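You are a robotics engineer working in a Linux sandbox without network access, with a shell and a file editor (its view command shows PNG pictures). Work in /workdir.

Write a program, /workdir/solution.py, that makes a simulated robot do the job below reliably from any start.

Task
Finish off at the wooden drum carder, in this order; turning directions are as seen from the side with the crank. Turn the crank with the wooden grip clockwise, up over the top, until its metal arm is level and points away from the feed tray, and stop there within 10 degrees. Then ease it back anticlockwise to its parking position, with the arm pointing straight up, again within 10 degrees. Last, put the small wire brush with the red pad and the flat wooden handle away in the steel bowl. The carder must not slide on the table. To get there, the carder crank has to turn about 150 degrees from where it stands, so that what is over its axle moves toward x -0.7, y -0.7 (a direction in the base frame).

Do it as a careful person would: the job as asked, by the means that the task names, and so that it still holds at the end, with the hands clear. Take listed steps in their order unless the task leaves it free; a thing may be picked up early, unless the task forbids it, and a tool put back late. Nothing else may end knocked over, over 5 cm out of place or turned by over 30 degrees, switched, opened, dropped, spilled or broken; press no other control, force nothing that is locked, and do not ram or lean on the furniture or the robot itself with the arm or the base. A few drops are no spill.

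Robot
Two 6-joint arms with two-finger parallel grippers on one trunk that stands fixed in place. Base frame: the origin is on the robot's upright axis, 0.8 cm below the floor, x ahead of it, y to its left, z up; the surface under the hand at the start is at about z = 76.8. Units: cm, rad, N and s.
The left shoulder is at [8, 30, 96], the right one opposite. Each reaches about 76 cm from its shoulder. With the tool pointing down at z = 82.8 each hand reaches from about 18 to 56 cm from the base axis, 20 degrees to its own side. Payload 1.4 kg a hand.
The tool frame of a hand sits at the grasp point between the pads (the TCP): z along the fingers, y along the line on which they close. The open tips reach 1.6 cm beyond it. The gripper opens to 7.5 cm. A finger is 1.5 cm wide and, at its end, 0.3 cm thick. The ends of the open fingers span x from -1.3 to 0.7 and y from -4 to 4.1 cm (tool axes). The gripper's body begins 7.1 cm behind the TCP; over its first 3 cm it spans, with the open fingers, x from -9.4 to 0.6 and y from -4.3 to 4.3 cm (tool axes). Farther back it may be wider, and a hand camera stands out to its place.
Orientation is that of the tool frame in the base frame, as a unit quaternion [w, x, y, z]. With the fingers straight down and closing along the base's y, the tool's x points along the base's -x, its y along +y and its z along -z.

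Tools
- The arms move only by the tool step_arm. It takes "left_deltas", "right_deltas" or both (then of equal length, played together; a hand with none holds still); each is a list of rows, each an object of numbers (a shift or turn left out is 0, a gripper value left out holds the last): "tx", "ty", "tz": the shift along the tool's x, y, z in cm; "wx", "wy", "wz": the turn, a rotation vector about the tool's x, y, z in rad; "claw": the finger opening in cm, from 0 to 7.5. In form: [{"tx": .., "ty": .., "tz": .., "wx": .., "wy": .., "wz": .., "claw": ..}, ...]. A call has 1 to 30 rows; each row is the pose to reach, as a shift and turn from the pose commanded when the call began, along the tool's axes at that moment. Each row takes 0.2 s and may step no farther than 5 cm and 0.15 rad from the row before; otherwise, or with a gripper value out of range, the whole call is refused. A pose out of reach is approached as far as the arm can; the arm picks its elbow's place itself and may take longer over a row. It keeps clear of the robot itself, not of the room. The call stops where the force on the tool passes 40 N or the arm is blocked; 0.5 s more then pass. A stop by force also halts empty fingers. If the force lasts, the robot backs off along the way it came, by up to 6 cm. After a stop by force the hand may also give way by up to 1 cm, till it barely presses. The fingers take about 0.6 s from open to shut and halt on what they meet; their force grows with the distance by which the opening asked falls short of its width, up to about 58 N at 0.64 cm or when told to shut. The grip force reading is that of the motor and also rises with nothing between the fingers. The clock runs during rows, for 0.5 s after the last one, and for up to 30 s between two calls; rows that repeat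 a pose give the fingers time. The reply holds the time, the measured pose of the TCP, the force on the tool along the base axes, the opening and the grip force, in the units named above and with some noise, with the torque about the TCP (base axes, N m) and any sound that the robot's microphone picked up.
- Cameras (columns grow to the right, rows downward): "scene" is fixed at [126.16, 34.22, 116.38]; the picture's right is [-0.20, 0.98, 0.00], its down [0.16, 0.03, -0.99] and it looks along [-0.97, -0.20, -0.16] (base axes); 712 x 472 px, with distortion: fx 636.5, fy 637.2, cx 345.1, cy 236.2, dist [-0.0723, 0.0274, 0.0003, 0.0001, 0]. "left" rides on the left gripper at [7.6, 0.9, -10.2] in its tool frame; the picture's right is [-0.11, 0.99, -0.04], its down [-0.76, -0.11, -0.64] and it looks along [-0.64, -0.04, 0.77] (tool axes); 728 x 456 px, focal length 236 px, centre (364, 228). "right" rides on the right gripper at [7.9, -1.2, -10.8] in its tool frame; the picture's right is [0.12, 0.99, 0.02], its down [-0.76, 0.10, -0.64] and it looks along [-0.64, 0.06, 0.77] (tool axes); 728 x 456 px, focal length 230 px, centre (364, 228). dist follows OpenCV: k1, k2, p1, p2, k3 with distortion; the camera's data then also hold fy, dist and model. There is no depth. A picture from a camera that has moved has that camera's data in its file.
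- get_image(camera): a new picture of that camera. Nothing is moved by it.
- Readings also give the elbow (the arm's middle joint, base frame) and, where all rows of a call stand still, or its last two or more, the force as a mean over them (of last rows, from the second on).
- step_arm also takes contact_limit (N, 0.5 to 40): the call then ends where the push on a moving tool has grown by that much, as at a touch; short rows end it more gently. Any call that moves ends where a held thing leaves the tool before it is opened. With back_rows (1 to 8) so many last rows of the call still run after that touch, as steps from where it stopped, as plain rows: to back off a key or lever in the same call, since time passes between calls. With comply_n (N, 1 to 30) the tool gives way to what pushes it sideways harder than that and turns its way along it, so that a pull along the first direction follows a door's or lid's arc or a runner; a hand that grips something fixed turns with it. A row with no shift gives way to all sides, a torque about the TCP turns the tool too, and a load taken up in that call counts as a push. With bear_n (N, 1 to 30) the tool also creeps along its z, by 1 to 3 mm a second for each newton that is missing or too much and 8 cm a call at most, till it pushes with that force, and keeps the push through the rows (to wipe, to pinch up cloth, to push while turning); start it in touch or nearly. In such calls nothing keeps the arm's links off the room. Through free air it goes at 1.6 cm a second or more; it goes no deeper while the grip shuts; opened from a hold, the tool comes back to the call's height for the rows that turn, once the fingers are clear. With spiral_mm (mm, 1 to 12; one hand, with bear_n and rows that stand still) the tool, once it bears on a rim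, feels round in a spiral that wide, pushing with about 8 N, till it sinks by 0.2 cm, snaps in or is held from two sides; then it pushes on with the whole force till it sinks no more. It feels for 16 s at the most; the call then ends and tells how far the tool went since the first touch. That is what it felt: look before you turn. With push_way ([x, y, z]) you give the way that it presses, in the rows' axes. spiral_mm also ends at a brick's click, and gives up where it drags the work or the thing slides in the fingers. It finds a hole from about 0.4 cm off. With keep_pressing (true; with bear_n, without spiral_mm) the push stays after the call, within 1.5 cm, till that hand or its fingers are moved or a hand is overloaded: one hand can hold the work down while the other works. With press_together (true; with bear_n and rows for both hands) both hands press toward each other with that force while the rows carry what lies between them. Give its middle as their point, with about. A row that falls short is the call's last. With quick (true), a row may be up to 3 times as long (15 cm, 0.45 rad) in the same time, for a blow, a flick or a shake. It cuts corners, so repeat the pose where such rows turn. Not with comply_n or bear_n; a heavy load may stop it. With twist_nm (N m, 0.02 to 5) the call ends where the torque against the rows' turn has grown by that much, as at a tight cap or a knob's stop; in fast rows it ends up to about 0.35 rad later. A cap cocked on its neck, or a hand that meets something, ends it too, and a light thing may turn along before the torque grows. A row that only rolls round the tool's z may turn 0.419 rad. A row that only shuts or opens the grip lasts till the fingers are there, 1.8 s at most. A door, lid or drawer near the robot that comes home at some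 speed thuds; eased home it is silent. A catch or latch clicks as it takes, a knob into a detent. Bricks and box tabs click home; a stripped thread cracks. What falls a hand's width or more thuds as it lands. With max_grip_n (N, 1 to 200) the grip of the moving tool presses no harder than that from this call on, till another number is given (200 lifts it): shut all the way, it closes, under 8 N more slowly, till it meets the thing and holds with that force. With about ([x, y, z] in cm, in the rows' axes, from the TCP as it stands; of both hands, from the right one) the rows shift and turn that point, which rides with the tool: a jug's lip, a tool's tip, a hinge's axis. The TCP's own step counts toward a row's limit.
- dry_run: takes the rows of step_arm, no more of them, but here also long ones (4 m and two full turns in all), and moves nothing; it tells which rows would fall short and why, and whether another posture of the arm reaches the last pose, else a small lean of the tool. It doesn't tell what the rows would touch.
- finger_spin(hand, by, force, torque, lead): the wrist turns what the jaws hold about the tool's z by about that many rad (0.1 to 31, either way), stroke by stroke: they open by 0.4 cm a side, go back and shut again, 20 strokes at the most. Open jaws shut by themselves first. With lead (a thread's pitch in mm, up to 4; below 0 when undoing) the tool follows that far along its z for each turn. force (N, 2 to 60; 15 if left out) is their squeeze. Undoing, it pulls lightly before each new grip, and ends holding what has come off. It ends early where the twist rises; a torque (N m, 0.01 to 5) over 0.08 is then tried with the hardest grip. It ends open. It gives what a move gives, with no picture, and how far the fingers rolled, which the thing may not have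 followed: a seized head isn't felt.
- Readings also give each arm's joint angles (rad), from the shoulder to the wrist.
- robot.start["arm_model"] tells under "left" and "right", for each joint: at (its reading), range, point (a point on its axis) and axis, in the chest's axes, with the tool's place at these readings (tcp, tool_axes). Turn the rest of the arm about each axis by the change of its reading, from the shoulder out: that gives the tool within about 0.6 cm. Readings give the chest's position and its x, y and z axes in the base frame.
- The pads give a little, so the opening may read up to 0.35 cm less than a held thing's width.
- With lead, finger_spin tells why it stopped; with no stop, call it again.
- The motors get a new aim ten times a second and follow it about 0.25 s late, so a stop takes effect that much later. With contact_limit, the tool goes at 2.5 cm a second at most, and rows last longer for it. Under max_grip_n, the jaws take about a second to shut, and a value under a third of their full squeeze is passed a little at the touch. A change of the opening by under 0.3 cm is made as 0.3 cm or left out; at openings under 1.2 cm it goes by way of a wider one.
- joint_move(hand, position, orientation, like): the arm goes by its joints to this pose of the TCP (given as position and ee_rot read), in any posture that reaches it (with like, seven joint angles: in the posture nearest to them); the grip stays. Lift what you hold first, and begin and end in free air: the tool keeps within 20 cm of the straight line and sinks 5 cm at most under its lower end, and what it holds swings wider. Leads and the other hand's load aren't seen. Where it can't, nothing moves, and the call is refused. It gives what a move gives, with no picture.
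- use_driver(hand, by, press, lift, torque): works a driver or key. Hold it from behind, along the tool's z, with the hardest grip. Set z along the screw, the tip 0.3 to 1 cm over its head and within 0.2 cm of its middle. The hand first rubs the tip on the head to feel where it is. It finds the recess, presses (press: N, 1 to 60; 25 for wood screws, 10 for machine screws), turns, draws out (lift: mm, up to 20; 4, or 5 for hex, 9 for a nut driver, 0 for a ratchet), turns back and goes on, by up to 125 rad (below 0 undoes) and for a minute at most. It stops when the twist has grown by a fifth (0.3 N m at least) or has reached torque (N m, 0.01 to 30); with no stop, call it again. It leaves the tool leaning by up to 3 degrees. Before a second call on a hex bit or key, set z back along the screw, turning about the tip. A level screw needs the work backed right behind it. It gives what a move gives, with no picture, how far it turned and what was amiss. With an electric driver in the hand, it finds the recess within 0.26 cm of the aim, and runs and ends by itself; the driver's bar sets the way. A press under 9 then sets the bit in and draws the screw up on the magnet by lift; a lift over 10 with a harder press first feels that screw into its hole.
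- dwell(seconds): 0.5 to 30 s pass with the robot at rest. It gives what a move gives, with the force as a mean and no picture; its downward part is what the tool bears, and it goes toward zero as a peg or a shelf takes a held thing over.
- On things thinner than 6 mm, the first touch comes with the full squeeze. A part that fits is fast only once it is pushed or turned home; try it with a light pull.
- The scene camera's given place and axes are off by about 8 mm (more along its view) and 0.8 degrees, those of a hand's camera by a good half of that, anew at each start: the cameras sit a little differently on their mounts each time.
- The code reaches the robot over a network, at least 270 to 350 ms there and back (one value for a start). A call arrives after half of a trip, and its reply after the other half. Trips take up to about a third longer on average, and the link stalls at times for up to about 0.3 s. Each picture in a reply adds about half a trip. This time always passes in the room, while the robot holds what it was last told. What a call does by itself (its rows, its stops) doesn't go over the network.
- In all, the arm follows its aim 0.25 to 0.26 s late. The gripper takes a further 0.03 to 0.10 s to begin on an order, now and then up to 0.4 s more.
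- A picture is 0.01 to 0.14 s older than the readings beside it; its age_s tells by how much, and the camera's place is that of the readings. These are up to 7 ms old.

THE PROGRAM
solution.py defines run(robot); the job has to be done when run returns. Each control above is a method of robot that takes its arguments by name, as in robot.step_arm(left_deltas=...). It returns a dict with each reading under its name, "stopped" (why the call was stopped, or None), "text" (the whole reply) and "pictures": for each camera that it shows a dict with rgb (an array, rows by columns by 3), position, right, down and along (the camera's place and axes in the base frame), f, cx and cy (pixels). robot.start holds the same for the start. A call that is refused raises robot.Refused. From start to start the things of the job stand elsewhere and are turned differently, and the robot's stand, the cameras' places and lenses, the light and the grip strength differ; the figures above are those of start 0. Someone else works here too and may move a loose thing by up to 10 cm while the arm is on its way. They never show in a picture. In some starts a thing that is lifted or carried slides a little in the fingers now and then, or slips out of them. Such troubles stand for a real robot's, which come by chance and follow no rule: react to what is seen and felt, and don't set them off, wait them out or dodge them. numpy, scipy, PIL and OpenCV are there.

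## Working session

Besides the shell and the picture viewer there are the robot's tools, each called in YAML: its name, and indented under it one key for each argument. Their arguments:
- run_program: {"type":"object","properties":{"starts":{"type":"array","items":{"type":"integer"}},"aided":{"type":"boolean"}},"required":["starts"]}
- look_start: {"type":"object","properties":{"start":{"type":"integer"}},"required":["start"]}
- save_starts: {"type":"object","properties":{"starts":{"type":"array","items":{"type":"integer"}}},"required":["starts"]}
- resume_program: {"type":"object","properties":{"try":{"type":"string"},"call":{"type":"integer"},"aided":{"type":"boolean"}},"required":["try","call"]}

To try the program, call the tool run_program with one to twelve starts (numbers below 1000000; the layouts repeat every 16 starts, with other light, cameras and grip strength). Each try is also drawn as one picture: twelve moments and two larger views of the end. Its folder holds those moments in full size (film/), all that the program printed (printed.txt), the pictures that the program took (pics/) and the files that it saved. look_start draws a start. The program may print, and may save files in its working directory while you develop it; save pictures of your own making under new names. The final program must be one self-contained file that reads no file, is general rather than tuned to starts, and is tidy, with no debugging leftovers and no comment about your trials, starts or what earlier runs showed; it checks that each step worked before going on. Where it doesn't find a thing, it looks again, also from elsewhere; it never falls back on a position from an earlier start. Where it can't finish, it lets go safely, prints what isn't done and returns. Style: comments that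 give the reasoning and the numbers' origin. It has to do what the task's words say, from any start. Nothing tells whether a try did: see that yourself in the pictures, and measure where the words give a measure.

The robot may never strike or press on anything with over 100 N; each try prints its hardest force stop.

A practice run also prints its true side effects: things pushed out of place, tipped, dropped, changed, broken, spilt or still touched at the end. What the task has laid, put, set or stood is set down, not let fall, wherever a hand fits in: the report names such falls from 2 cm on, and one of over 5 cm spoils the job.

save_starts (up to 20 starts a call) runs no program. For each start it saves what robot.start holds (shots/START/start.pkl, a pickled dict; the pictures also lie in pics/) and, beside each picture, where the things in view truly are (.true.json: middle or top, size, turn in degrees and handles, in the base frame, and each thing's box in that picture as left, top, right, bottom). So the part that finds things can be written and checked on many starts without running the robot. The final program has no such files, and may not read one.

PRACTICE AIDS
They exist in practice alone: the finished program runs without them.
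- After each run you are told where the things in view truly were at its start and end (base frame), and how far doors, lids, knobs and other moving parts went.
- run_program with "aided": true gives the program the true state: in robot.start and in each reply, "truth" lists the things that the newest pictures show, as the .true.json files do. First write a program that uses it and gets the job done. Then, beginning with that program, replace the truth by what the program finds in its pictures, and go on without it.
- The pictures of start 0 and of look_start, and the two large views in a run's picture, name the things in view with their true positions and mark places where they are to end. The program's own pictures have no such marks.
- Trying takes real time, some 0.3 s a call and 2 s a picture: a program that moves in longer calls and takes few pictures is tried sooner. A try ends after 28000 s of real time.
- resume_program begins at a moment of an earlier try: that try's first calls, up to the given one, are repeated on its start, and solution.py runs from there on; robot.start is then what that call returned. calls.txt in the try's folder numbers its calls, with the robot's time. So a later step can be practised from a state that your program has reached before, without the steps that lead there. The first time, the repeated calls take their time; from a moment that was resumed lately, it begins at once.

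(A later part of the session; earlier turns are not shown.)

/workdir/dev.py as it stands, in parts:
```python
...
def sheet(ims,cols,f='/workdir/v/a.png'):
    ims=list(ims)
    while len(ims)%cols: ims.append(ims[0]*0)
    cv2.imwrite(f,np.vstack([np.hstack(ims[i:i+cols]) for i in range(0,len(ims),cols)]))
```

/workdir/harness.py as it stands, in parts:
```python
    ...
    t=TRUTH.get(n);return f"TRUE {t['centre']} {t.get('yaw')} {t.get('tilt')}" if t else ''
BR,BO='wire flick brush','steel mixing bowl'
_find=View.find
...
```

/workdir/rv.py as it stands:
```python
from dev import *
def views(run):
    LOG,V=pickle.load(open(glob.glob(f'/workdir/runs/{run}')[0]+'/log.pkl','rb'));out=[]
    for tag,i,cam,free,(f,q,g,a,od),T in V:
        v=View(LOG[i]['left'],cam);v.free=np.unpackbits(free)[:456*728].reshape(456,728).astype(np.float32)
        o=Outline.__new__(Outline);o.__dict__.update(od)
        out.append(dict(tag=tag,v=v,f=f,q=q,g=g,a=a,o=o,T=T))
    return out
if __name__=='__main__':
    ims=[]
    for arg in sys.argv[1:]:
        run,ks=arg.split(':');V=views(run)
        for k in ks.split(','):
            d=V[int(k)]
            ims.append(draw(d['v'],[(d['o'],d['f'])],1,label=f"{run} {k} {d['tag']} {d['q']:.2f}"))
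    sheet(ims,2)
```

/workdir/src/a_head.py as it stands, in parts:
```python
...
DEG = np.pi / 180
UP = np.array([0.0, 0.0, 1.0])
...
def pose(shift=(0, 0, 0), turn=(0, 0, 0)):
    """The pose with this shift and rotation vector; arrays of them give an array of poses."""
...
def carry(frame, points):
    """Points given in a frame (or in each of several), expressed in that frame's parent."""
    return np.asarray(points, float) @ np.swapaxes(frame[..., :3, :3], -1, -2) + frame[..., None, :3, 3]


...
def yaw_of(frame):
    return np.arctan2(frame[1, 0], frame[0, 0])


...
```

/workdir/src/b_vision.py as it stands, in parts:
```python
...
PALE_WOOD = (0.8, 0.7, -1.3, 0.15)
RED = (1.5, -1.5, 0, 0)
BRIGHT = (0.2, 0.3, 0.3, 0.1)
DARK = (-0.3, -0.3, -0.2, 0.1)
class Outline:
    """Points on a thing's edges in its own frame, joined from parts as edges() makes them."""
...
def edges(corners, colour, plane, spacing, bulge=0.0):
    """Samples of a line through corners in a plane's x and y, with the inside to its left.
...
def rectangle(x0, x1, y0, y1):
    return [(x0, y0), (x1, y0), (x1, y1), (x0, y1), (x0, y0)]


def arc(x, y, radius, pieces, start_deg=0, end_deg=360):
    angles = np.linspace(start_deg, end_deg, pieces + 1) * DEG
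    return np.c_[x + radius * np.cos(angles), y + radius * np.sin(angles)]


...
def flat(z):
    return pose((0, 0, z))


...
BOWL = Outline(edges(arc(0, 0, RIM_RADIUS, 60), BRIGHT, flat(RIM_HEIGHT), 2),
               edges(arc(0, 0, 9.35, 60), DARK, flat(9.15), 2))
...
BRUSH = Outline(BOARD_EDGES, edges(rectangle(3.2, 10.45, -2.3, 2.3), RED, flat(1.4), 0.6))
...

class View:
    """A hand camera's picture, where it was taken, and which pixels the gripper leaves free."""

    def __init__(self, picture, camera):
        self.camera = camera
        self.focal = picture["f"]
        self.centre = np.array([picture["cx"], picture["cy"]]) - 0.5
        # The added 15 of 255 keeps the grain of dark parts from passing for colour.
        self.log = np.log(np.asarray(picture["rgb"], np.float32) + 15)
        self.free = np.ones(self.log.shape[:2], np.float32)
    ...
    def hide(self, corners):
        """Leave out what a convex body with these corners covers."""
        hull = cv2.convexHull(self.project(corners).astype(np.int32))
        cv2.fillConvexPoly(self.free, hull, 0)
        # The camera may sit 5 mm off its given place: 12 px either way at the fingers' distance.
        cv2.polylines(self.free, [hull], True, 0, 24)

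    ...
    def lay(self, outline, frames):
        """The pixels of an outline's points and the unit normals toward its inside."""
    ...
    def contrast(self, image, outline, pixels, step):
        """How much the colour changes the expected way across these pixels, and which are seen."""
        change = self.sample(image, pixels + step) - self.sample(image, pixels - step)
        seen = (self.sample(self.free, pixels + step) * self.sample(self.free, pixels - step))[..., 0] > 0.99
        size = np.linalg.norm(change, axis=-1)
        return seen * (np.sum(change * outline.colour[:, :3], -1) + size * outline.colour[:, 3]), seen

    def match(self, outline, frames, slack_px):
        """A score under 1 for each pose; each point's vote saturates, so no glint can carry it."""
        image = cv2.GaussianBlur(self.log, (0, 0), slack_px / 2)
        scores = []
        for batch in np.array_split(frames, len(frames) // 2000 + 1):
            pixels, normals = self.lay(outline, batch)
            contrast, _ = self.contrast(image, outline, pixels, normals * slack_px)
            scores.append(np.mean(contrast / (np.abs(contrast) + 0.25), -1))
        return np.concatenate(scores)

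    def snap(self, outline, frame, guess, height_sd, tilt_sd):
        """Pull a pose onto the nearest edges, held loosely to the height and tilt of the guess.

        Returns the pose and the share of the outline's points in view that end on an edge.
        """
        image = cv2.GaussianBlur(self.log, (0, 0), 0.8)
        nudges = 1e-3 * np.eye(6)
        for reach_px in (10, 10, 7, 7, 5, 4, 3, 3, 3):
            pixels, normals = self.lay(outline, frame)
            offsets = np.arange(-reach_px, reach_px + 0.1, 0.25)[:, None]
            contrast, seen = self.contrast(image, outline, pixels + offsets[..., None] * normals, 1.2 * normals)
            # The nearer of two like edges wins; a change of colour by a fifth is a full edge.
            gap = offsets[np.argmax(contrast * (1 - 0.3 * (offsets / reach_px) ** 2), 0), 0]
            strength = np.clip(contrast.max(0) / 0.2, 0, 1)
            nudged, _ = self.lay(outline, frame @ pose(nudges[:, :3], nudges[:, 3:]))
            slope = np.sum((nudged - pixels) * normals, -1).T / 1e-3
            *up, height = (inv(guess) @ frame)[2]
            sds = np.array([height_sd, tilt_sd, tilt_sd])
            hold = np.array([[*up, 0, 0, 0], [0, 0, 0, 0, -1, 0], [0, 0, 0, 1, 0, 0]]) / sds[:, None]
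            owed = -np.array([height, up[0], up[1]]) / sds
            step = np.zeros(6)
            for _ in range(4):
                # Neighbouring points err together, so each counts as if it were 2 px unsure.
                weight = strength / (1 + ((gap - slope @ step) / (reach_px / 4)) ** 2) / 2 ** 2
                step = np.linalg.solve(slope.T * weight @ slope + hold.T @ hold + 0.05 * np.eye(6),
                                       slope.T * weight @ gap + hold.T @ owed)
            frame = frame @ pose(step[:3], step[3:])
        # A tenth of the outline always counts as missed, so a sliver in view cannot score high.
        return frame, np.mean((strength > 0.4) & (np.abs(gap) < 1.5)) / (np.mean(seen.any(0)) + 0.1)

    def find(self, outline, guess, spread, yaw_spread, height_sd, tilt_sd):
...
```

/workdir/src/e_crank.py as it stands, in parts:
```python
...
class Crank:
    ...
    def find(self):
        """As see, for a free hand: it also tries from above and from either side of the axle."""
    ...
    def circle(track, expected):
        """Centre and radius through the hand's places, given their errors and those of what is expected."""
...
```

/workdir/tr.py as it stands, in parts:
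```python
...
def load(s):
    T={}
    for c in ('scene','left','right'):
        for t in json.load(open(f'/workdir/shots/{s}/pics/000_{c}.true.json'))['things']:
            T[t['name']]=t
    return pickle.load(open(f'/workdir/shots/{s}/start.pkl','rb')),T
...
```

```bash
cd /workdir && cat > p.sh <<'E'
# p.sh run [from-pattern]
grep . runs/$1/printed.txt | sed -E 's/  +/ /g; s/\[ /[/g; s/\.( |\])/\1/g; s/, /,/g' | cut -c1-170
E
sh p.sh 006_start1; echo; sh p.sh 006_start5 | sed -n '/parking/,$p' | grep -v 'brush bring' | head -40;echo;  sh p.sh 006_start6 | sed -n '/parking/,$p' | grep -v 'brush bring'| head -36
```

```text
c5 #0 carder <genexpr> s20 q=0.91 vis=0.96 [-2.1 0.7 -1.4][-0 3 3] 
c5 #1 carder <genexpr> s20 q=0.91 vis=0.96 [-2.1 0.7 -1.4][-0 3 3] 
c7 #2 carder find_carder s4 q=0.89 vis=1.00 [0 -1.4 0.6][-0 1 -0] 
c9 #3 carder find_carder s4 q=0.88 vis=0.81 [1.2 -1 0.7][1 0 0] 
c10 #4 carder see s3 q=0.88 vis=0.81 [1.3 -1.2 0.7][0 -0 -0] 
c10 see True 0.54/0.27 at 61.5 TRUE 60.0
c12 #5 carder see s3 q=0.87 vis=0.79 [1 -1.3 0.8][0 0 -1] 
c12 see True 0.65/0.27 at 60.0 TRUE 60.0
c16 grip 0 -> 2.61 TRUE [34.2,-4.7,77.5] -138.0 0
c17 #6 carder see s3 q=0.84 vis=0.69 [0.9 -1.3 1 ][0 0 -1] 
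c17 see True 0.46/0.22 at 59.5 TRUE 59.6
c18 MOVED wooden crank grip [57.7,-9.7,94.0] [56.8,-10.5,95.6]
c19 MOVED wooden crank grip [56.8,-10.5,95.6] [54.7,-12.3,97.5]
c20 MOVED wooden crank grip [54.7,-12.3,97.5] [51.3,-15.2,98.1]
c21 MOVED wooden crank grip [51.3,-15.2,98.1] [48.4,-17.8,96.6]
c22 MOVED wooden crank grip [48.4,-17.8,96.6] [46.9,-19.2,94.4]
c23 MOVED wooden crank grip [46.9,-19.2,94.4] [46.1,-19.8,92.2]
c24 MOVED wooden crank grip [46.1,-19.8,92.2] [45.9,-20.0,90.8]
c25 MOVED wooden crank grip [45.9,-20.0,90.8] [45.8,-20.1,90.1]
c28 turn_to -89.3 TRUE -89.3 open 2.61 offs [0 0.1 -0.18 -3.05 1.93 -1.65]
c29 #7 carder see s3 q=0.82 vis=0.52 [1 -1.1 1.1][0 1 -0] 
c29 see True 0.40/0.21 at -91.5 TRUE -89.3
Done: turning the crank level.
c30 MOVED wooden crank grip [45.8,-20.1,89.8] [46.0,-20.0,91.5]
c31 MOVED wooden crank grip [46.0,-20.0,91.5] [46.8,-19.2,94.3]
c32 MOVED wooden crank grip [46.8,-19.2,94.3] [48.8,-17.5,96.9]
c33 MOVED wooden crank grip [48.8,-17.5,96.9] [50.6,-15.9,97.9]
c34 MOVED wooden crank grip [50.6,-15.9,97.9] [51.6,-15.0,98.2]
c37 turn_to -0.1 TRUE -2.2 open 2.61 offs [0 0.1 -0.18 -3.05 1.93 -1.65]
c39 grip 7.5 -> 7.51 TRUE [34.2,-4.7,77.5] -138.0 0
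c41 MOVED rust and gold wool fleece [87.5,-9.7,86.3] [86.4,-10.6,86.4]
c41 #8 carder see s3 q=0.78 vis=0.37 [1.4 -1.1 0.9][0 0 -0] 
c41 see True 0.67/0.23 at -2.5 TRUE -2.2
Done: parking the crank.
c43 #9 bowl survey s26 q=0.75 vis=1.00 [54.3 8.9 80.9][-0 -1 -0] TRUE [52.2,9.0,80.9] -143.0 0
c43 #10 brush survey s3 q=0.22 vis=1.00 [51.6 12.6 84.1][-23 40 -1] TRUE [34.2,-4.7,77.5] -138.0 0
c43 #11 brush survey s24 q=0.89 vis=1.00 [36.1 -4.6 78.2][-138 0 1] TRUE [34.2,-4.7,77.5] -138.0 0
c44 grip 5.5 -> 5.51 TRUE [34.2,-4.7,77.5] -138.0 0
c44 plan_picking [-2.6 0 1.7][180 -8 180]
c46 #12 brush see_brush s3 q=0.85 vis=0.71 [35 -4.6 77.4][-138 -1 0] TRUE [34.2,-4.7,77.5] -138.0 0
c48 #13 brush see_brush s3 q=0.78 vis=0.88 [35 -4.5 77.4][-138 -1 0] TRUE [34.2,-4.7,77.5] -138.0 0
c57 touch_down True [-0.06 -0.13 -0.02] TRUE [34.2,-4.7,77.5] -138.0 0 TRUE [52.2,9.0,80.9] -143.0 0
c58 grip 0 -> 2.32 TRUE [34.2,-4.7,77.5] -138.0 0
c60 #14 brush bring s2 q=0.66 vis=0.26 [34.8 -4.1 80.7][-138 -4 5] TRUE [33.9,-4.4,80.8] -138.0 4
c62 #15 brush bring s2 q=0.66 vis=0.26 [34.8 -3.9 84 ][-138 -4 9] TRUE [33.9,-4.3,84.0] -138.0 8
c62 aim [3 3 6.3][-135 30 0] grasp [-2.2 0.4 1.8][180 -11 -180]
c65 #16 brush bring s2 q=0.66 vis=0.27 [39.1 20.1 94.3][-129 34 12] TRUE [38.1,19.4,94.7] -129.0 38
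c65 #17 bowl place s13 q=0.82 vis=0.91 [53.6 9.3 80.2][-142 0 1] TRUE [52.2,9.0,80.9] -143.0 0
c65 aim [3 3 6.3][-135 30 0] grasp [-2.1 0.4 1.7][180 -11 -179]
c67 #18 brush bring s2 q=0.66 vis=0.24 [56.2 11.8 94 ][-128 34 13] TRUE [55.1,10.8,94.3] -129.0 39
c67 #19 bowl place s2 q=0.35 vis=0.25 [53.2 10.1 80.3][148 -0 0] TRUE [52.2,9.0,80.9] -143.0 0
c69 #20 brush bring s2 q=0.66 vis=0.25 [56.1 11.8 87.2][-133 32 4] TRUE [55.1,10.8,87.4] -134.0 36
c69 #21 bowl place s2 q=0.49 vis=0.47 [53.2 9.6 80.4][17 0 0] TRUE [52.2,9.0,80.9] -143.0 0
c77 touch_down True [0.47 0.26 1.14] TRUE [55.2,11.5,84.5] -136.0 34 TRUE [52.2,8.9,80.9] -142.0 0
c78 MOVED wire flick brush [55.2,11.5,84.5] [55.7,12.1,84.0]
c78 grip 4.5 -> 4.52 TRUE [55.7,12.1,84.0] -139.0 37
c80 grip 7.5 -> 7.51 TRUE [55.7,12.1,84.0] -139.0 37
c82 #22 bowl survey s26 q=0.78 vis=1.00 [54.7 9 80.7][-52 -1 0] TRUE [52.2,8.9,80.9] -142.0 0
c82 #23 brush survey s3 q=0.89 vis=0.99 [57.9 12.3 84.2][-138 37 2] TRUE [55.7,12.1,84.0] -139.0 37
c82 #24 brush survey s24 q=0.57 vis=1.00 [62.5 9.9 77.4][-162 0 0] TRUE [55.7,12.1,84.0] -139.0 37
Done: putting the brush in the bowl.
END [154.0,82] TRUE [55.7,12.1,84.0] -139.0 37 TRUE [52.2,8.9,80.9] -142.0 0

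Done: parking the crank.
c44 #9 bowl survey s26 q=0.76 vis=1.00 [53 4 79][172 1 1] TRUE [51.8,5.2,80.5] -154.0 0
c44 #10 brush survey s3 q=0.17 vis=1.00 [48.7 3.5 81.5][-40 32 -4] TRUE [33.1,-9.3,77.1] -137.0 0
c44 #11 brush survey s24 q=0.88 vis=1.00 [33.9 -10.2 76.4][-137 0 0] TRUE [33.1,-9.3,77.1] -137.0 0
c45 grip 5.5 -> 5.5 TRUE [33.1,-9.3,77.1] -137.0 0
c45 plan_picking [-2.6 0 1.7][180 -8 180]
c47 #12 brush see_brush s3 q=0.81 vis=0.76 [32.7 -10.4 75.7][-137 -1 -0] TRUE [33.1,-9.3,77.1] -137.0 0
c49 #13 brush see_brush s3 q=0.62 vis=0.98 [32.6 -10.2 74.4][-136 1 -0] TRUE [33.1,-9.3,77.1] -137.0 0
c52 touch_down True [0.03 -0.22 2.82] TRUE [33.1,-9.3,77.1] -137.0 0 TRUE [51.8,5.2,80.5] -154.0 0
c53 grip 0 -> 2.34 TRUE [33.3,-9.8,77.1] -136.0 0
c56 STOPPED stopped in row 3 (left hand): the held thing left the tool; the commanded pose is now the measured one TRUE [34.0,-9.8,77.1] -135.0 0
Backing off: the left arm was stopped (stopped in row 3 (left hand): the held thing left the tool; the commanded pose is now the measured one).
c57 grip 4.5 -> 4.54 TRUE [34.0,-9.8,77.1] -135.0 0
c59 grip 7.5 -> 7.5 TRUE [34.0,-9.8,77.1] -135.0 0
c61 #15 bowl survey s26 q=0.77 vis=1.00 [52.8 3.9 78.7][-160 0 1] TRUE [51.8,5.2,80.5] -154.0 0
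c61 #16 brush survey s3 q=0.25 vis=1.00 [52.3 8.2 82 ][-43 47 7] TRUE [34.0,-9.8,77.1] -135.0 0
c61 #17 brush survey s24 q=0.88 vis=1.00 [34.8 -11 75.7][-136 -0 1] TRUE [34.0,-9.8,77.1] -135.0 0
c62 grip 5.5 -> 5.5 TRUE [34.0,-9.8,77.1] -135.0 0
c62 plan_picking [-2.6 0 1.7][180 -8 180]
c64 #18 brush see_brush s3 q=0.85 vis=0.74 [33.7 -10.8 75.7][-136 -1 0] TRUE [34.0,-9.8,77.1] -135.0 0
c66 #19 brush see_brush s3 q=0.61 vis=0.98 [33.5 -10.7 74.4][-135 2 -0] TRUE [34.0,-9.8,77.1] -135.0 0
c69 touch_down True [0.14 -0.26 2.98] TRUE [34.0,-9.8,77.1] -135.0 0 TRUE [51.8,5.2,80.5] -154.0 0
c70 grip 0 -> 2.34 TRUE [34.3,-10.2,77.2] -134.0 1
c74 aim [3 3 6.3][-135 30 0] grasp [-3.3 -0 4.7][180 1 179]
c77 #23 bowl place s13 q=0.53 vis=0.88 [52.4 4.9 79.2][13 0 0] TRUE [51.8,5.2,80.5] -154.0 0
c77 aim [3 3 6.3][-135 30 0] grasp [-3.2 0 4.7][-180 2 -180]
c79 #25 bowl place s13 q=0.45 vis=0.64 [52.3 4.9 79.3][-20 -0 -0] TRUE [51.8,5.2,80.5] -154.0 0
c79 aim [3 3 6.3][-135 30 0] grasp [-3.3 0 4.7][-180 2 -180]
c81 #27 bowl place s13 q=0.83 vis=1.00 [52.4 4.5 78.9][120 1 -0] TRUE [51.8,5.2,80.5] -154.0 0
c81 aim [3 3 6.3][-135 30 0] grasp [-3.3 0 4.4][-180 3 -180]
c83 #29 bowl place s2 q=0.17 vis=0.37 [51.4 2.6 79 ][29 -0 -0] TRUE [51.8,5.2,80.5] -154.0 0
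c85 #31 bowl place s2 q=0.22 vis=0.55 [52.1 5.5 78.9][120 -0 0] TRUE [51.8,5.2,80.5] -154.0 0
c87 aim [3 3 6.3][-135 30 0] grasp [-3.4 0 4.3][-179 3 -180]
c89 #34 bowl place s13 q=0.16 vis=0.57 [58.1 -5.2 79.2][51 0 -0] TRUE [51.8,5.2,80.5] -154.0 0
Backing off: the bowl is not to be seen from above.
c101 touch_down True [-0.03 -0.01 0.52] TRUE [34.5,-9.7,77.6] -134.0 2 TRUE [51.8,5.2,80.5] -154.0 0
c102 MOVED wire flick brush [34.5,-9.7,77.6] [34.8,-10.0,77.1]
c102 grip 4.5 -> 4.51 TRUE [34.8,-10.0,77.1] -133.0 0
c104 grip 7.5 -> 7.5 TRUE [34.8,-10.0,77.1] -133.0 0
c106 #35 bowl survey s26 q=0.73 vis=1.00 [52.9 3.9 78.8][141 1 0] TRUE [51.8,5.2,80.5] -154.0 0

Done: parking the crank.
c43 #9 bowl survey s26 q=0.81 vis=1.00 [55.9 17.2 79.7][-112 -0 0] TRUE [56.3,17.3,80.5] -150.0 0
c43 #10 brush survey s3 q=0.20 vis=1.00 [52.3 15.5 82.4][-38 27 -1] TRUE [39.7,0.9,77.1] -133.0 0
c43 #11 brush survey s24 q=0.89 vis=1.00 [39 1 77][-133 -0 1] TRUE [39.7,0.9,77.1] -133.0 0
c44 grip 5.5 -> 5.47 TRUE [39.7,0.9,77.1] -133.0 0
c44 plan_picking [-2.6 0 1.7][180 -8 180]
c46 #12 brush see_brush s3 q=0.85 vis=0.74 [39.1 0.9 76.9][-133 -1 -0] TRUE [39.7,0.9,77.1] -133.0 0
c48 #13 brush see_brush s3 q=0.63 vis=0.90 [38.7 0.6 76.2][-132 -0 -0] TRUE [39.7,0.9,77.1] -133.0 0
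c55 touch_down True [0.35 -0.24 0.91] TRUE [39.7,0.9,77.1] -133.0 0 TRUE [56.3,17.3,80.5] -150.0 0
c56 grip 0 -> 2.3 TRUE [40.1,0.5,77.2] -133.0 0
c60 aim [2.2 3.7 6.3][-120 30 0] grasp [-2 0.2 2.6][-179 -8 179]
c63 #17 bowl place s13 q=0.64 vis=0.89 [55.7 18 80 ][135 -0 -0] TRUE [56.3,17.3,80.5] -150.0 0
c63 aim [2.2 3.7 6.3][-120 30 0] grasp [-2.1 0.2 2.5][-179 -5 179]
c66 #19 bowl place s2 q=0.27 vis=0.34 [55.3 18.5 80 ][122 -0 0] TRUE [56.3,17.3,80.5] -150.0 0
c68 #21 bowl place s2 q=0.35 vis=0.50 [55.2 18.2 80.6][175 0 0] TRUE [56.3,17.3,80.5] -150.0 0
c70 aim [2.2 3.7 6.3][-120 30 0] grasp [-2.1 0.2 2.4][-180 -6 179]
c72 #24 bowl place s13 q=0.54 vis=0.53 [55.5 17.5 80.5][26 -0 -0] TRUE [56.3,17.3,80.5] -150.0 0
c72 aim [2.2 3.7 6.3][-120 30 0] grasp [-2 0.2 2.3][-180 -7 180]
c75 #26 bowl place s13 q=0.66 vis=0.62 [55.5 17.5 80.2][68 -0 -0] TRUE [56.3,17.3,80.5] -150.0 0
c75 aim [2.2 3.7 6.3][-120 30 0] grasp [-2.1 0.2 2.3][-180 -7 180]
c78 #28 bowl place s2 q=0.28 vis=0.34 [55.5 18.4 80.4][-148 -0 -0] TRUE [56.3,17.3,80.5] -150.0 0
c80 #30 bowl place s2 q=0.39 vis=0.52 [55.9 18.4 80.3][53 0 -0] TRUE [56.3,17.3,80.5] -150.0 0
c82 aim [2.2 3.7 6.3][-120 30 0] grasp [-2 0.2 2.2][-180 -8 -180]
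c84 #33 bowl place s13 q=0.38 vis=0.37 [55.6 18.5 80 ][157 0 -0] TRUE [56.3,17.3,80.5] -150.0 0
Backing off: the bowl is not to be seen from above.
c93 touch_down True [-0.14 -0.06 1.71] TRUE [39.2,0.3,78.1] -132.0 5 TRUE [56.3,17.3,80.5] -150.0 0
c94 MOVED wire flick brush [39.2,0.3,78.1] [39.3,0.4,77.1]
c94 grip 4.5 -> 4.51 TRUE [39.3,0.4,77.1] -132.0 0
c96 grip 7.5 -> 7.49 TRUE [39.3,0.4,77.1] -132.0 0
c98 #34 bowl survey s26 q=0.84 vis=1.00 [55.9 17.3 79.8][-114 -0 0] TRUE [56.3,17.3,80.5] -150.0 0
c98 #35 brush survey s3 q=0.22 vis=1.00 [53 15.6 82.3][-38 31 -3] TRUE [39.3,0.4,77.1] -132.0 0
c98 #36 brush survey s24 q=0.88 vis=1.00 [38.6 0.6 76.9][-133 0 1] TRUE [39.3,0.4,77.1] -132.0 0
c99 grip 5.5 -> 5.5 TRUE [39.3,0.4,77.1] -132.0 0
c99 plan_picking [-2.6 0 1.7][180 -8 180]
c101 #37 brush see_brush s3 q=0.84 vis=0.75 [38.6 0.4 76.8][-133 -1 0] TRUE [39.3,0.4,77.1] -132.0 0
c103 #38 brush see_brush s3 q=0.71 vis=0.90 [38.3 0.2 76.3][-132 -0 0] TRUE [39.3,0.4,77.1] -132.0 0
```

```bash
cd /workdir && cat > rc.py <<'E'
from rv import *
ims=[];cols=int(sys.argv[1]);W,H=int(sys.argv[2]),int(sys.argv[3])
for arg in sys.argv[4:]:
    run,ks=arg.split(':');V=views(run)
    for k in ks.split(','):
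        d=V[int(k)];v=d['v'];px,_=v.lay(d['o'],d['f'])
        P=np.clip(px,0,(728,456));c=(P.min(0)+P.max(0))/2;s=max(((P.max(0)-P.min(0))+30)/(W,H))
        M=np.array([[-s,0,c[0]+s*W/2],[0,-s,c[1]+s*H/2]])
        im=(np.clip(np.exp(v.log)-15,0,255)*(.8+.2*v.free[...,None])+(1-v.free[...,None])*[0,0,30]).astype(np.uint8)[...,::-1]
        im=cv2.warpAffine(im,M,(W,H),flags=cv2.WARP_INVERSE_MAP|cv2.INTER_CUBIC)
        for x,y in np.clip((c-px)/s+(W/2,H/2),-9999,9999): cv2.circle(im,(int(x*16),int(y*16)),16,(0,255,0),-1,cv2.LINE_AA,4)
        cv2.putText(im,f"{run} {k} {d['tag']} {d['q']:.2f}",(3,13),0,.45,(0,255,255));ims.append(im)
sheet(ims,cols)
E
python3 rc.py 3 480 440 006_start5:13,25,31 006_start6:13,21,17
```

```text
(no output)
```

View /workdir/v/a.png

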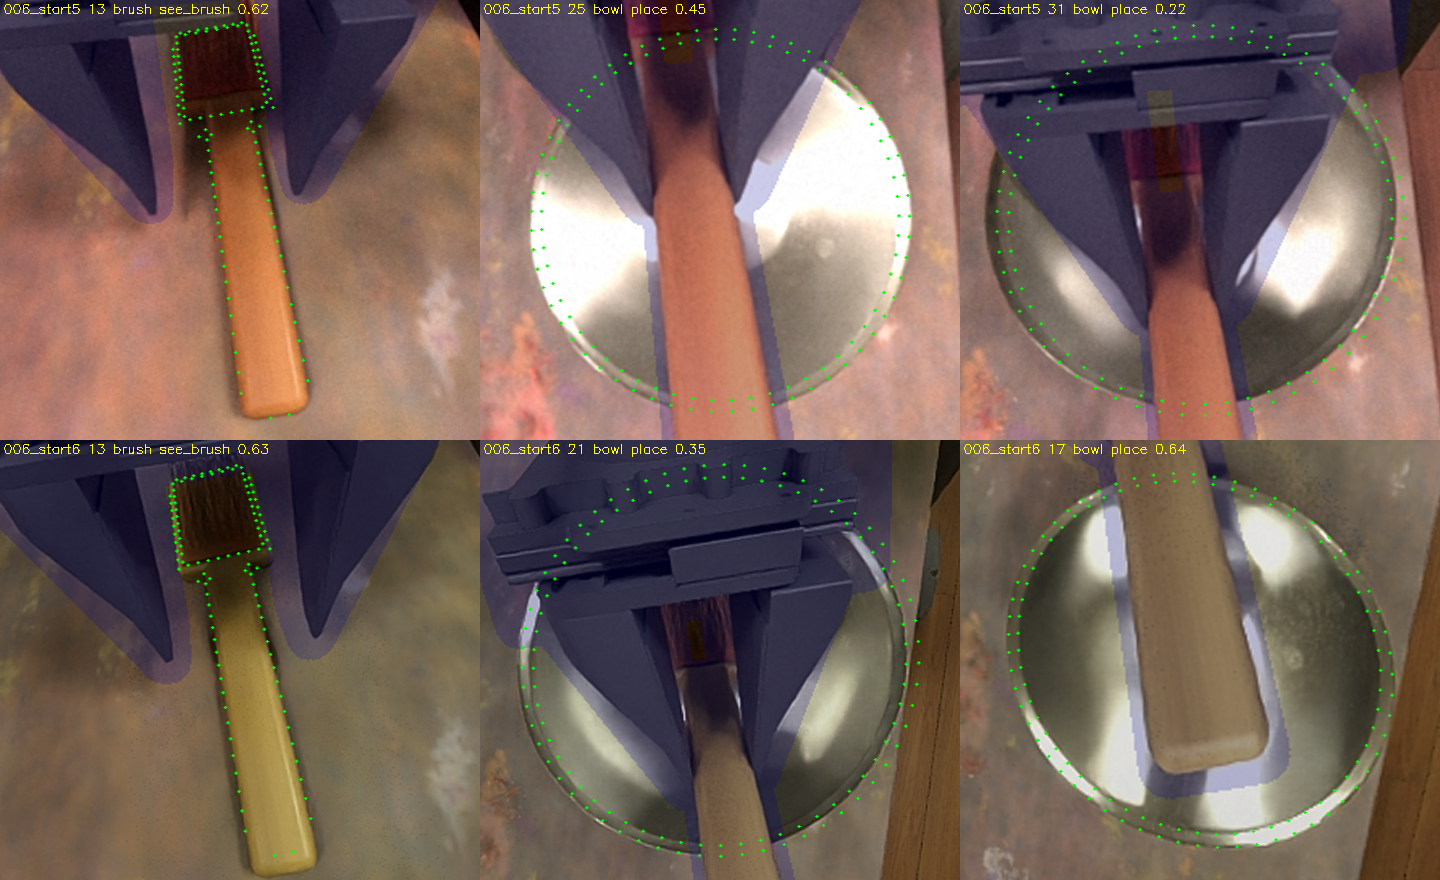

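```bash
cd /workdir && python3 - <<'E'
import pickle
C=pickle.load(open('runs/006_start5/calls.pkl','rb'))
for i in list(range(48,58))+list(range(66,74)):
    c=C[i];print(i,c['time_s'],c['left_position'],c['left_ft_force'],c['left_grip_width'])
E
cat > tb.py <<'E'
from rv import *
import copy
from multiprocessing import Pool
D=[]
for run in sys.argv[1:]:
    V=[d for d in views(run) if d['tag'].startswith('bowl')][:9]
    for d in V: d['run']=run
    D+=V
def model(o,i,ro=9.8,ri=9.35):
    P=[edges(arc(0,0,ro,60),o,flat(9.4),2)]
    if i: P.append(edges(arc(0,0,ri,60),i,flat(9.15),2))
    return Outline(*P)
M={'old':model(BRIGHT,DARK),'any2':model((-.6,.6,0,.5),(0,0,0,.5)),'any1':model((-.8,.8,0,.5),None),'chroma':model((-2,2,0,.3),None),'chr2':model((-2,1.5,.6,.4),None)}
def job(a):
    k,n=a;d=D[k];v=d['v'];t=d['T']['steel mixing bowl']['centre']
    g=pose((t[0]+5,t[1]-4,d['g'][2,3]))
    f,q=v.find(M[n],g,13,0,.6,1.5*DEG)
    w=copy.deepcopy(v);w.hide(carry(pose((*d['g'][:2,3],0) if d['a'][0]<20 else (*d['f'][:2,3],0))@pose((0,0,d['g'][2,3])),BOWL.points*(1.1,1.1,1)))
    _,q0=w.find(M[n],g,22,0,.6,1.5*DEG)
    return f[:2,3]-t[:2],q,q0
with Pool(2) as p: R=p.map(job,[(k,n) for k in range(len(D)) for n in M])
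print(list(M))
for k,d in enumerate(D):
    print(d['run'][-7:],f"s{d['a'][0]:2}",' | '.join(f'{e[0]:4.1f} {e[1]:4.1f} {q:.2f}/{q0:.2f}' for e,q,q0 in R[k*len(M):][:len(M)]))
E
export OMP_NUM_THREADS=1; time python3 tb.py 006_start1 006_start5 006_start6
```

```text
48 95.8 [35.09, -8.93, 80.04] [-5.2, 10.9, 0.9] 5.5
49 None None None None
50 98.5 [34.86, -8.89, 77.97] [-4.5, 7.4, 3.9] 5.5
51 99.5 [34.87, -8.91, 77.96] [-2.4, 4.2, 4.6] 5.49
52 100.8 [34.8, -8.94, 78.06] [-0.1, 0.7, 0.7] 5.5
53 102.8 [34.75, -8.99, 78.03] [-0.6, 2.6, 1.0] 2.34
54 104.5 [34.72, -8.74, 81.33] [1.3, -1.8, -0.8] 2.34
55 None None None None
56 107.4 [34.8, -8.46, 84.59] [-0.3, 0.8, 0.5] 0.0
57 109.6 [34.81, -8.41, 84.61] [-2.3, 3.7, -0.2] 4.54
66 None None None None
67 132.6 [35.74, -9.24, 77.97] [-4.2, 8.1, 3.3] 5.49
68 133.8 [35.74, -9.27, 77.95] [-1.4, 3.2, 5.3] 5.49
69 135.3 [35.77, -9.33, 78.06] [1.1, -3.0, 2.6] 5.49
70 137.4 [35.75, -9.31, 78.04] [-0.5, 1.1, 1.9] 2.34
71 139.2 [35.74, -9.14, 81.27] [3.7, -8.3, -2.4] 2.34
72 None None None None
73 141.5 [35.67, -8.91, 84.52] [4.5, -8.3, -1.8] 2.34
['old', 'any2', 'any1', 'chroma', 'chr2']
_start1 s26  2.1 -0.1 0.73/0.16 |  2.3 -0.1 0.61/0.29 |  2.4 -0.6 0.68/0.23 |  2.4 -0.4 0.77/0.26 |  2.3 -0.2 0.79/0.29
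_start1 s13  1.5  0.3 0.81/0.16 |  1.5  0.3 0.78/0.30 |  1.7  0.2 0.67/0.28 |  1.4  0.3 0.85/0.19 |  1.4  0.3 0.83/0.26
_start1 s 2  6.9 -10.0 0.18/0.20 | 20.2 -18.8 0.20/0.31 | 17.9 -5.6 0.18/0.41 | 18.5 -4.7 0.21/0.27 |  6.3 -10.1 0.37/0.30
_start1 s 2  1.0  0.6 0.49/0.12 |  1.0  0.6 0.71/0.28 |  1.1  0.7 0.71/0.25 |  1.0  0.6 0.74/0.22 |  1.0  0.6 0.71/0.20
_start1 s26  2.6  0.0 0.78/0.16 |  2.7 -0.0 0.61/0.35 |  3.7 -0.3 0.71/0.29 |  3.0 -0.4 0.80/0.24 |  3.1 -0.5 0.74/0.33
_start5 s26  1.2 -1.3 0.76/0.17 |  1.3 -1.2 0.69/0.30 |  1.0 -1.2 0.73/0.23 |  1.0 -1.2 0.91/0.30 |  1.1 -1.2 0.91/0.26
_start5 s26  1.1 -1.3 0.77/0.27 |  1.1 -1.3 0.63/0.45 |  1.7 -1.5 0.74/0.46 |  1.1 -1.3 0.89/0.27 |  1.1 -1.3 0.88/0.30
_start5 s13  0.5 -0.3 0.53/0.21 |  0.6 -0.3 0.70/0.35 |  0.6 -0.3 0.81/0.47 |  0.6 -0.3 0.85/0.40 |  0.6 -0.3 0.81/0.40
_start5 s13  0.5 -0.3 0.47/0.18 |  0.5 -0.3 0.54/0.34 |  0.5 -0.3 0.80/0.38 |  0.5 -0.3 0.84/0.30 |  0.5 -0.3 0.78/0.35
_start5 s13  0.7 -0.7 0.82/0.16 |  0.7 -0.7 0.79/0.31 |  1.0 -1.1 0.71/0.37 |  0.6 -0.7 0.86/0.22 |  0.6 -0.8 0.85/0.28
_start5 s 2  8.7 -8.3 0.14/0.21 | 20.0 -19.1 0.22/0.35 | 17.6 -17.5 0.17/0.38 |  0.5 -0.2 0.77/0.26 |  7.8 -9.7 0.31/0.32
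_start5 s 2  0.5 -0.0 0.38/0.12 |  0.3 -0.3 0.65/0.29 |  0.3 -0.3 0.85/0.36 |  0.3 -0.3 0.79/0.26 |  0.3 -0.3 0.78/0.30
_start5 s13 15.6 -13.5 0.17/0.17 | 20.1 -19.5 0.20/0.33 | 18.6 -6.4 0.21/0.32 |  0.4 -0.4 0.83/0.23 |  0.1 -0.3 0.77/0.33
_start5 s26  1.1 -1.3 0.73/0.28 |  1.2 -1.4 0.60/0.43 |  1.7 -1.3 0.67/0.48 |  1.1 -1.3 0.89/0.30 |  1.1 -1.3 0.89/0.36
_start6 s26 -0.4 -0.1 0.80/0.20 | -0.3 -0.1 0.55/0.36 | -0.1 -0.5 0.68/0.32 | -0.1 -0.5 0.77/0.30 | -0.0 -0.5 0.76/0.29
_start6 s13 -0.6  0.7 0.63/0.24 | -0.6  0.7 0.72/0.33 | -0.7  1.2 0.68/0.36 | -0.5  1.2 0.73/0.35 | -0.5  1.2 0.66/0.35
_start6 s 2 -0.6  1.1 0.27/0.24 | 19.9 -19.5 0.35/0.38 | 17.5 -6.5 0.25/0.36 |  9.3 -3.4 0.21/0.26 | 13.5  0.3 0.16/0.39
_start6 s 2 -1.1  0.8 0.35/0.16 | 19.0 -16.1 0.26/0.30 | 17.6 -18.4 0.36/0.32 | -0.8  0.6 0.69/0.31 | -0.8  0.6 0.72/0.25
_start6 s13 -0.8  0.2 0.52/0.27 | 19.6 -19.4 0.35/0.39 | 19.1 -18.0 0.41/0.41 | -0.7  0.4 0.69/0.26 | -0.8  0.2 0.64/0.33
_start6 s13 -0.8  0.2 0.66/0.27 | -0.8  0.2 0.70/0.39 | -0.8  0.2 0.86/0.38 | -0.7  0.2 0.84/0.32 | -0.7  0.2 0.84/0.39
_start6 s 2  9.5 -17.0 0.21/0.26 | 18.5 -19.2 0.33/0.40 | 21.0 -18.6 0.38/0.39 | 17.6 -6.3 0.21/0.29 | 15.3  1.9 0.21/0.45
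_start6 s 2 -0.8  0.5 0.41/0.14 | 18.8 -16.0 0.23/0.25 | -0.8  0.6 0.70/0.29 | -0.7  0.6 0.69/0.18 | -0.8  0.6 0.64/0.21
_start6 s13 -0.6  1.2 0.39/0.26 | 21.3 -19.0 0.26/0.39 | -0.7  0.7 0.78/0.45 | -0.7  0.7 0.78/0.29 | 14.0  0.2 0.23/0.35
real	1m0.985s
user	1m55.584s
sys	0m1.033s
```

```bash
cd /workdir && python3 - <<'E'
s=open('src/b_vision.py').read()
s=s.replace("""            contrast, _ = self.contrast(image, outline, pixels, normals * slack_px)
            scores.append(np.mean(contrast / (np.abs(contrast) + 0.25), -1))
""","""            contrast, seen = self.contrast(image, outline, pixels, normals * slack_px)
            scores.append(share_of(contrast / (np.abs(contrast) + 0.25), seen))
""").replace("""        # A tenth of the outline always counts as missed, so a sliver in view cannot score high.
        return frame, np.mean((strength > 0.4) & (np.abs(gap) < 1.5)) / (np.mean(seen.any(0)) + 0.1)
""","""        return frame, share_of((strength > 0.4) & (np.abs(gap) < 1.5), seen.any(0))
""").replace("""class View:
""","""def share_of(votes, seen):
    \"\"\"The mean vote of the points in view. A tenth of all count as misses, so no sliver scores high.\"\"\"
    return votes.mean(-1) / (seen.mean(-1) + 0.1)


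class View:
""")
open('src/b_vision.py','w').write(s)
s=open('tb.py').read()
import re
s=re.sub(r"M=\{.*\n","M={'chroma':model((-2,2,0,.3),None),'cb':model((-1.8,2,.1,.3),None),'c+dark':model((-1.8,2,.1,.3),DARK),'c+any':model((-1.8,2,.1,.3),(-.2,-.2,-.1,.4))}\n",s).replace("arc(0,0,ri,60),i,flat(9.15),2","arc(0,0,ri,30),i,flat(9.15),3")
open('tb.py','w').write(s)
E
export OMP_NUM_THREADS=1; time python3 tb.py 006_start1 006_start5 006_start6
cat > tq.py <<'E'
from rv import *
from multiprocessing import Pool
D=[]
for run in sys.argv[1:]:
    V=[d for d in views(run) if d['tag']=='brush see_brush' or d['tag']=='brush survey' and d['a'][0]>20][:3]
    for d in V: d['run']=run
    D+=V
def model(w,b,col=PALE_WOOD,red=RED):
    return Outline(edges([(3.3, w), (-10.25, w)],col,flat(.6),.7,b),edges([(-10.15, w), (-10.15, -w)],col,flat(.6),.25,b),edges([(-10.25, -w), (3.3, -w), (3.3, -2.1), (10.25, -2.1),(10.25, 2.1), (3.3, 2.1), (3.3, w)],col,flat(.6),.7,b),edges(rectangle(3.2, 10.45, -2.3, 2.3), red, flat(1.4), 0.6))
M={'old':BRUSH,'.7':model(.7,.6),'.6':model(.6,.6),'.55':model(.55,.6),'.6 any':model(.6,.6,(.8,.7,-1.3,.4),(1.3,-1.6,0,.15))}
def job(a):
    k,n=a;d=D[k];v=d['v'];t=d['T']['wire flick brush']['centre']
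    g=pose((t[0]+2,t[1]-1,t[2]-1.35),yaw_of(d['f'])*UP)
    f,q=v.find(M[n],g,5,.3,1.5,2*DEG)
    return f[:3,3]-t+(0,0,1.35),q
with Pool(2) as p: R=p.map(job,[(k,n) for k in range(len(D)) for n in M])
print(list(M))
for k,d in enumerate(D):
    print(d['run'][-7:],f"s{d['a'][0]:2}",' | '.join(f'{e[0]:4.1f} {e[1]:4.1f} {e[2]:4.1f} {q:.2f}' for e,q in R[k*len(M):][:len(M)]),d['T']['wire flick brush']['size'])
E
python3 tq.py 006_start1 006_start5 006_start6
```

```text
['chroma', 'cb', 'c+dark', 'c+any']
_start1 s26  2.4 -0.4 0.77/0.31 |  2.0 -0.2 0.89/0.30 |  2.1 -0.1 0.86/0.30 |  2.1 -0.1 0.86/0.34
_start1 s13  1.4  0.3 0.85/0.42 |  1.4  0.3 0.82/0.41 |  1.4  0.3 0.84/0.36 |  1.5  0.3 0.86/0.28
_start1 s 2  1.1  0.5 0.64/0.33 | -1.1 -13.1 0.35/0.40 | -1.2 -13.2 0.29/0.27 |  6.7 -10.1 0.27/0.19
_start1 s 2  1.0  0.6 0.74/0.33 |  0.9  0.4 0.76/0.22 |  1.0  0.6 0.60/0.16 |  1.0  0.6 0.58/0.27
_start1 s26  3.0 -0.4 0.79/0.20 |  2.5  0.0 0.85/0.24 |  2.5  0.0 0.86/0.25 |  2.5  0.0 0.86/0.22
_start5 s26  1.0 -1.2 0.91/0.27 |  1.1 -1.2 0.91/0.36 |  1.1 -1.2 0.86/0.27 |  1.1 -1.2 0.86/0.27
_start5 s26  1.1 -1.3 0.89/0.47 |  1.1 -1.3 0.91/0.44 |  1.0 -1.3 0.86/0.38 |  1.0 -1.3 0.86/0.37
_start5 s13  0.6 -0.3 0.83/0.30 |  0.6 -0.3 0.80/0.30 |  0.6 -0.3 0.72/0.21 |  0.6 -0.3 0.75/0.22
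_start5 s13  0.5 -0.3 0.84/0.40 |  0.5 -0.3 0.76/0.40 |  0.5 -0.3 0.60/0.33 |  0.5 -0.3 0.63/0.23
_start5 s13  0.6 -0.8 0.86/0.31 |  0.6 -0.8 0.86/0.28 |  0.6 -0.8 0.85/0.22 |  0.6 -0.8 0.84/0.32
_start5 s 2  0.5 -0.2 0.80/0.47 |  0.5 -0.2 0.71/0.53 |  0.5 -0.1 0.42/0.29 |  0.5 -0.1 0.52/0.31
_start5 s 2  0.3 -0.3 0.80/0.35 |  0.3 -0.2 0.73/0.32 |  0.3 -0.2 0.50/0.32 |  0.3 -0.2 0.51/0.35
_start5 s13  0.4 -0.5 0.83/0.41 | -0.1 -0.8 0.60/0.41 |  0.1 -0.3 0.52/0.27 |  0.1 -0.3 0.52/0.35
_start5 s26  1.1 -1.3 0.89/0.38 |  1.1 -1.3 0.89/0.46 |  1.1 -1.3 0.85/0.34 |  1.1 -1.3 0.85/0.35
_start6 s26 -0.1 -0.5 0.76/0.32 | -0.4 -0.2 0.89/0.39 | -0.4 -0.1 0.86/0.29 | -0.4 -0.1 0.87/0.36
_start6 s13 -0.5  1.2 0.71/0.29 | -0.7  0.6 0.72/0.34 | -0.7  0.6 0.74/0.31 | -0.7  0.6 0.73/0.31
_start6 s 2 -0.6  0.6 0.67/0.30 | -6.0 -2.3 0.32/0.30 |  6.5 -9.5 0.25/0.28 |  5.4 -10.8 0.29/0.30
_start6 s 2 -0.8  0.6 0.69/0.27 | -1.0  0.6 0.57/0.29 | -0.8  0.7 0.47/0.24 | -0.8  0.6 0.49/0.22
_start6 s13 -0.7  0.4 0.76/0.28 | -0.8  0.2 0.71/0.31 | -0.8  0.2 0.59/0.28 | -0.8  0.2 0.63/0.27
_start6 s13 -0.8  0.2 0.86/0.30 | -0.8  0.2 0.84/0.33 | -0.7  0.2 0.75/0.27 | -0.8  0.2 0.73/0.27
_start6 s 2  6.5 -9.7 0.30/0.32 |  5.0 -10.8 0.32/0.34 |  5.0 -10.9 0.33/0.27 |  5.0 -10.8 0.33/0.26
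_start6 s 2 -0.7  0.6 0.67/0.24 | -0.9  0.5 0.59/0.25 | -0.8  0.6 0.54/0.24 | -0.8  0.5 0.60/0.27
_start6 s13 -0.7  0.6 0.78/0.47 | -0.7  0.6 0.67/0.42 | -0.7  0.6 0.55/0.28 | -0.7  0.6 0.60/0.23
['old', '.7', '.6', '.55', '.6 any']
_start1 s24  2.0 -0.2  0.5 0.89 |  2.0 -0.1  0.6 0.89 |  1.9  0.0  0.7 0.89 |  1.9  0.1  0.8 0.89 |  2.0 -0.1  0.6 0.88 [21.5, 5.2, 2.7]
_start1 s 3  0.8  0.1 -0.1 0.85 |  0.9  0.1 -0.0 0.85 |  0.9  0.1  0.2 0.84 |  0.9  0.1  0.2 0.85 |  0.9  0.1  0.0 0.86 [21.5, 5.2, 2.7]
_start1 s 3  0.7  0.2 -0.1 0.78 |  0.8  0.3  0.0 0.79 |  0.8  0.3  0.1 0.77 |  0.8  0.3  0.2 0.76 |  0.8  0.3  0.1 0.75 [21.5, 5.2, 2.7]
_start5 s24  0.9 -1.2 -1.0 0.89 |  0.8 -1.1 -0.9 0.89 |  0.8 -1.0 -0.8 0.89 |  0.8 -0.9 -0.7 0.89 |  0.8 -0.9 -0.7 0.89 [21.5, 5.2, 2.7]
_start5 s 3 -0.4 -1.2 -1.4 0.81 | -0.3 -1.1 -1.2 0.81 | -0.3 -1.0 -1.1 0.82 | -0.3 -1.0 -1.0 0.83 | -0.3 -1.0 -1.1 0.83 [21.5, 5.2, 2.7]
_start5 s 3 -0.5 -0.9 -2.7 0.62 | -0.4 -0.8 -2.6 0.66 | -0.5 -0.8 -1.1 0.66 | -0.5 -0.8 -1.0 0.67 |  0.5  0.1 -1.3 0.64 [21.5, 5.2, 2.7]
_start6 s24 -0.7  0.1 -0.0 0.89 | -0.7  0.1 -0.0 0.89 | -0.7  0.2  0.0 0.89 | -0.7  0.2  0.1 0.88 | -0.7  0.0 -0.1 0.88 [21.5, 5.2, 2.7]
_start6 s 3 -0.6 -0.0 -0.3 0.85 | -0.6  0.1 -0.1 0.86 | -0.6  0.1  0.0 0.85 | -0.6  0.1  0.1 0.85 | -0.6  0.1 -0.0 0.81 [21.5, 5.2, 2.7]
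_start6 s 3 -1.0 -0.4 -0.9 0.64 | -0.6  0.2 -0.1 0.71 | -0.6  0.2  0.0 0.68 | -0.6  0.2  0.0 0.66 | -0.6  0.2 -0.1 0.69 [21.5, 5.2, 2.7]
real	0m44.910s
user	1m24.223s
sys	0m0.994s
```

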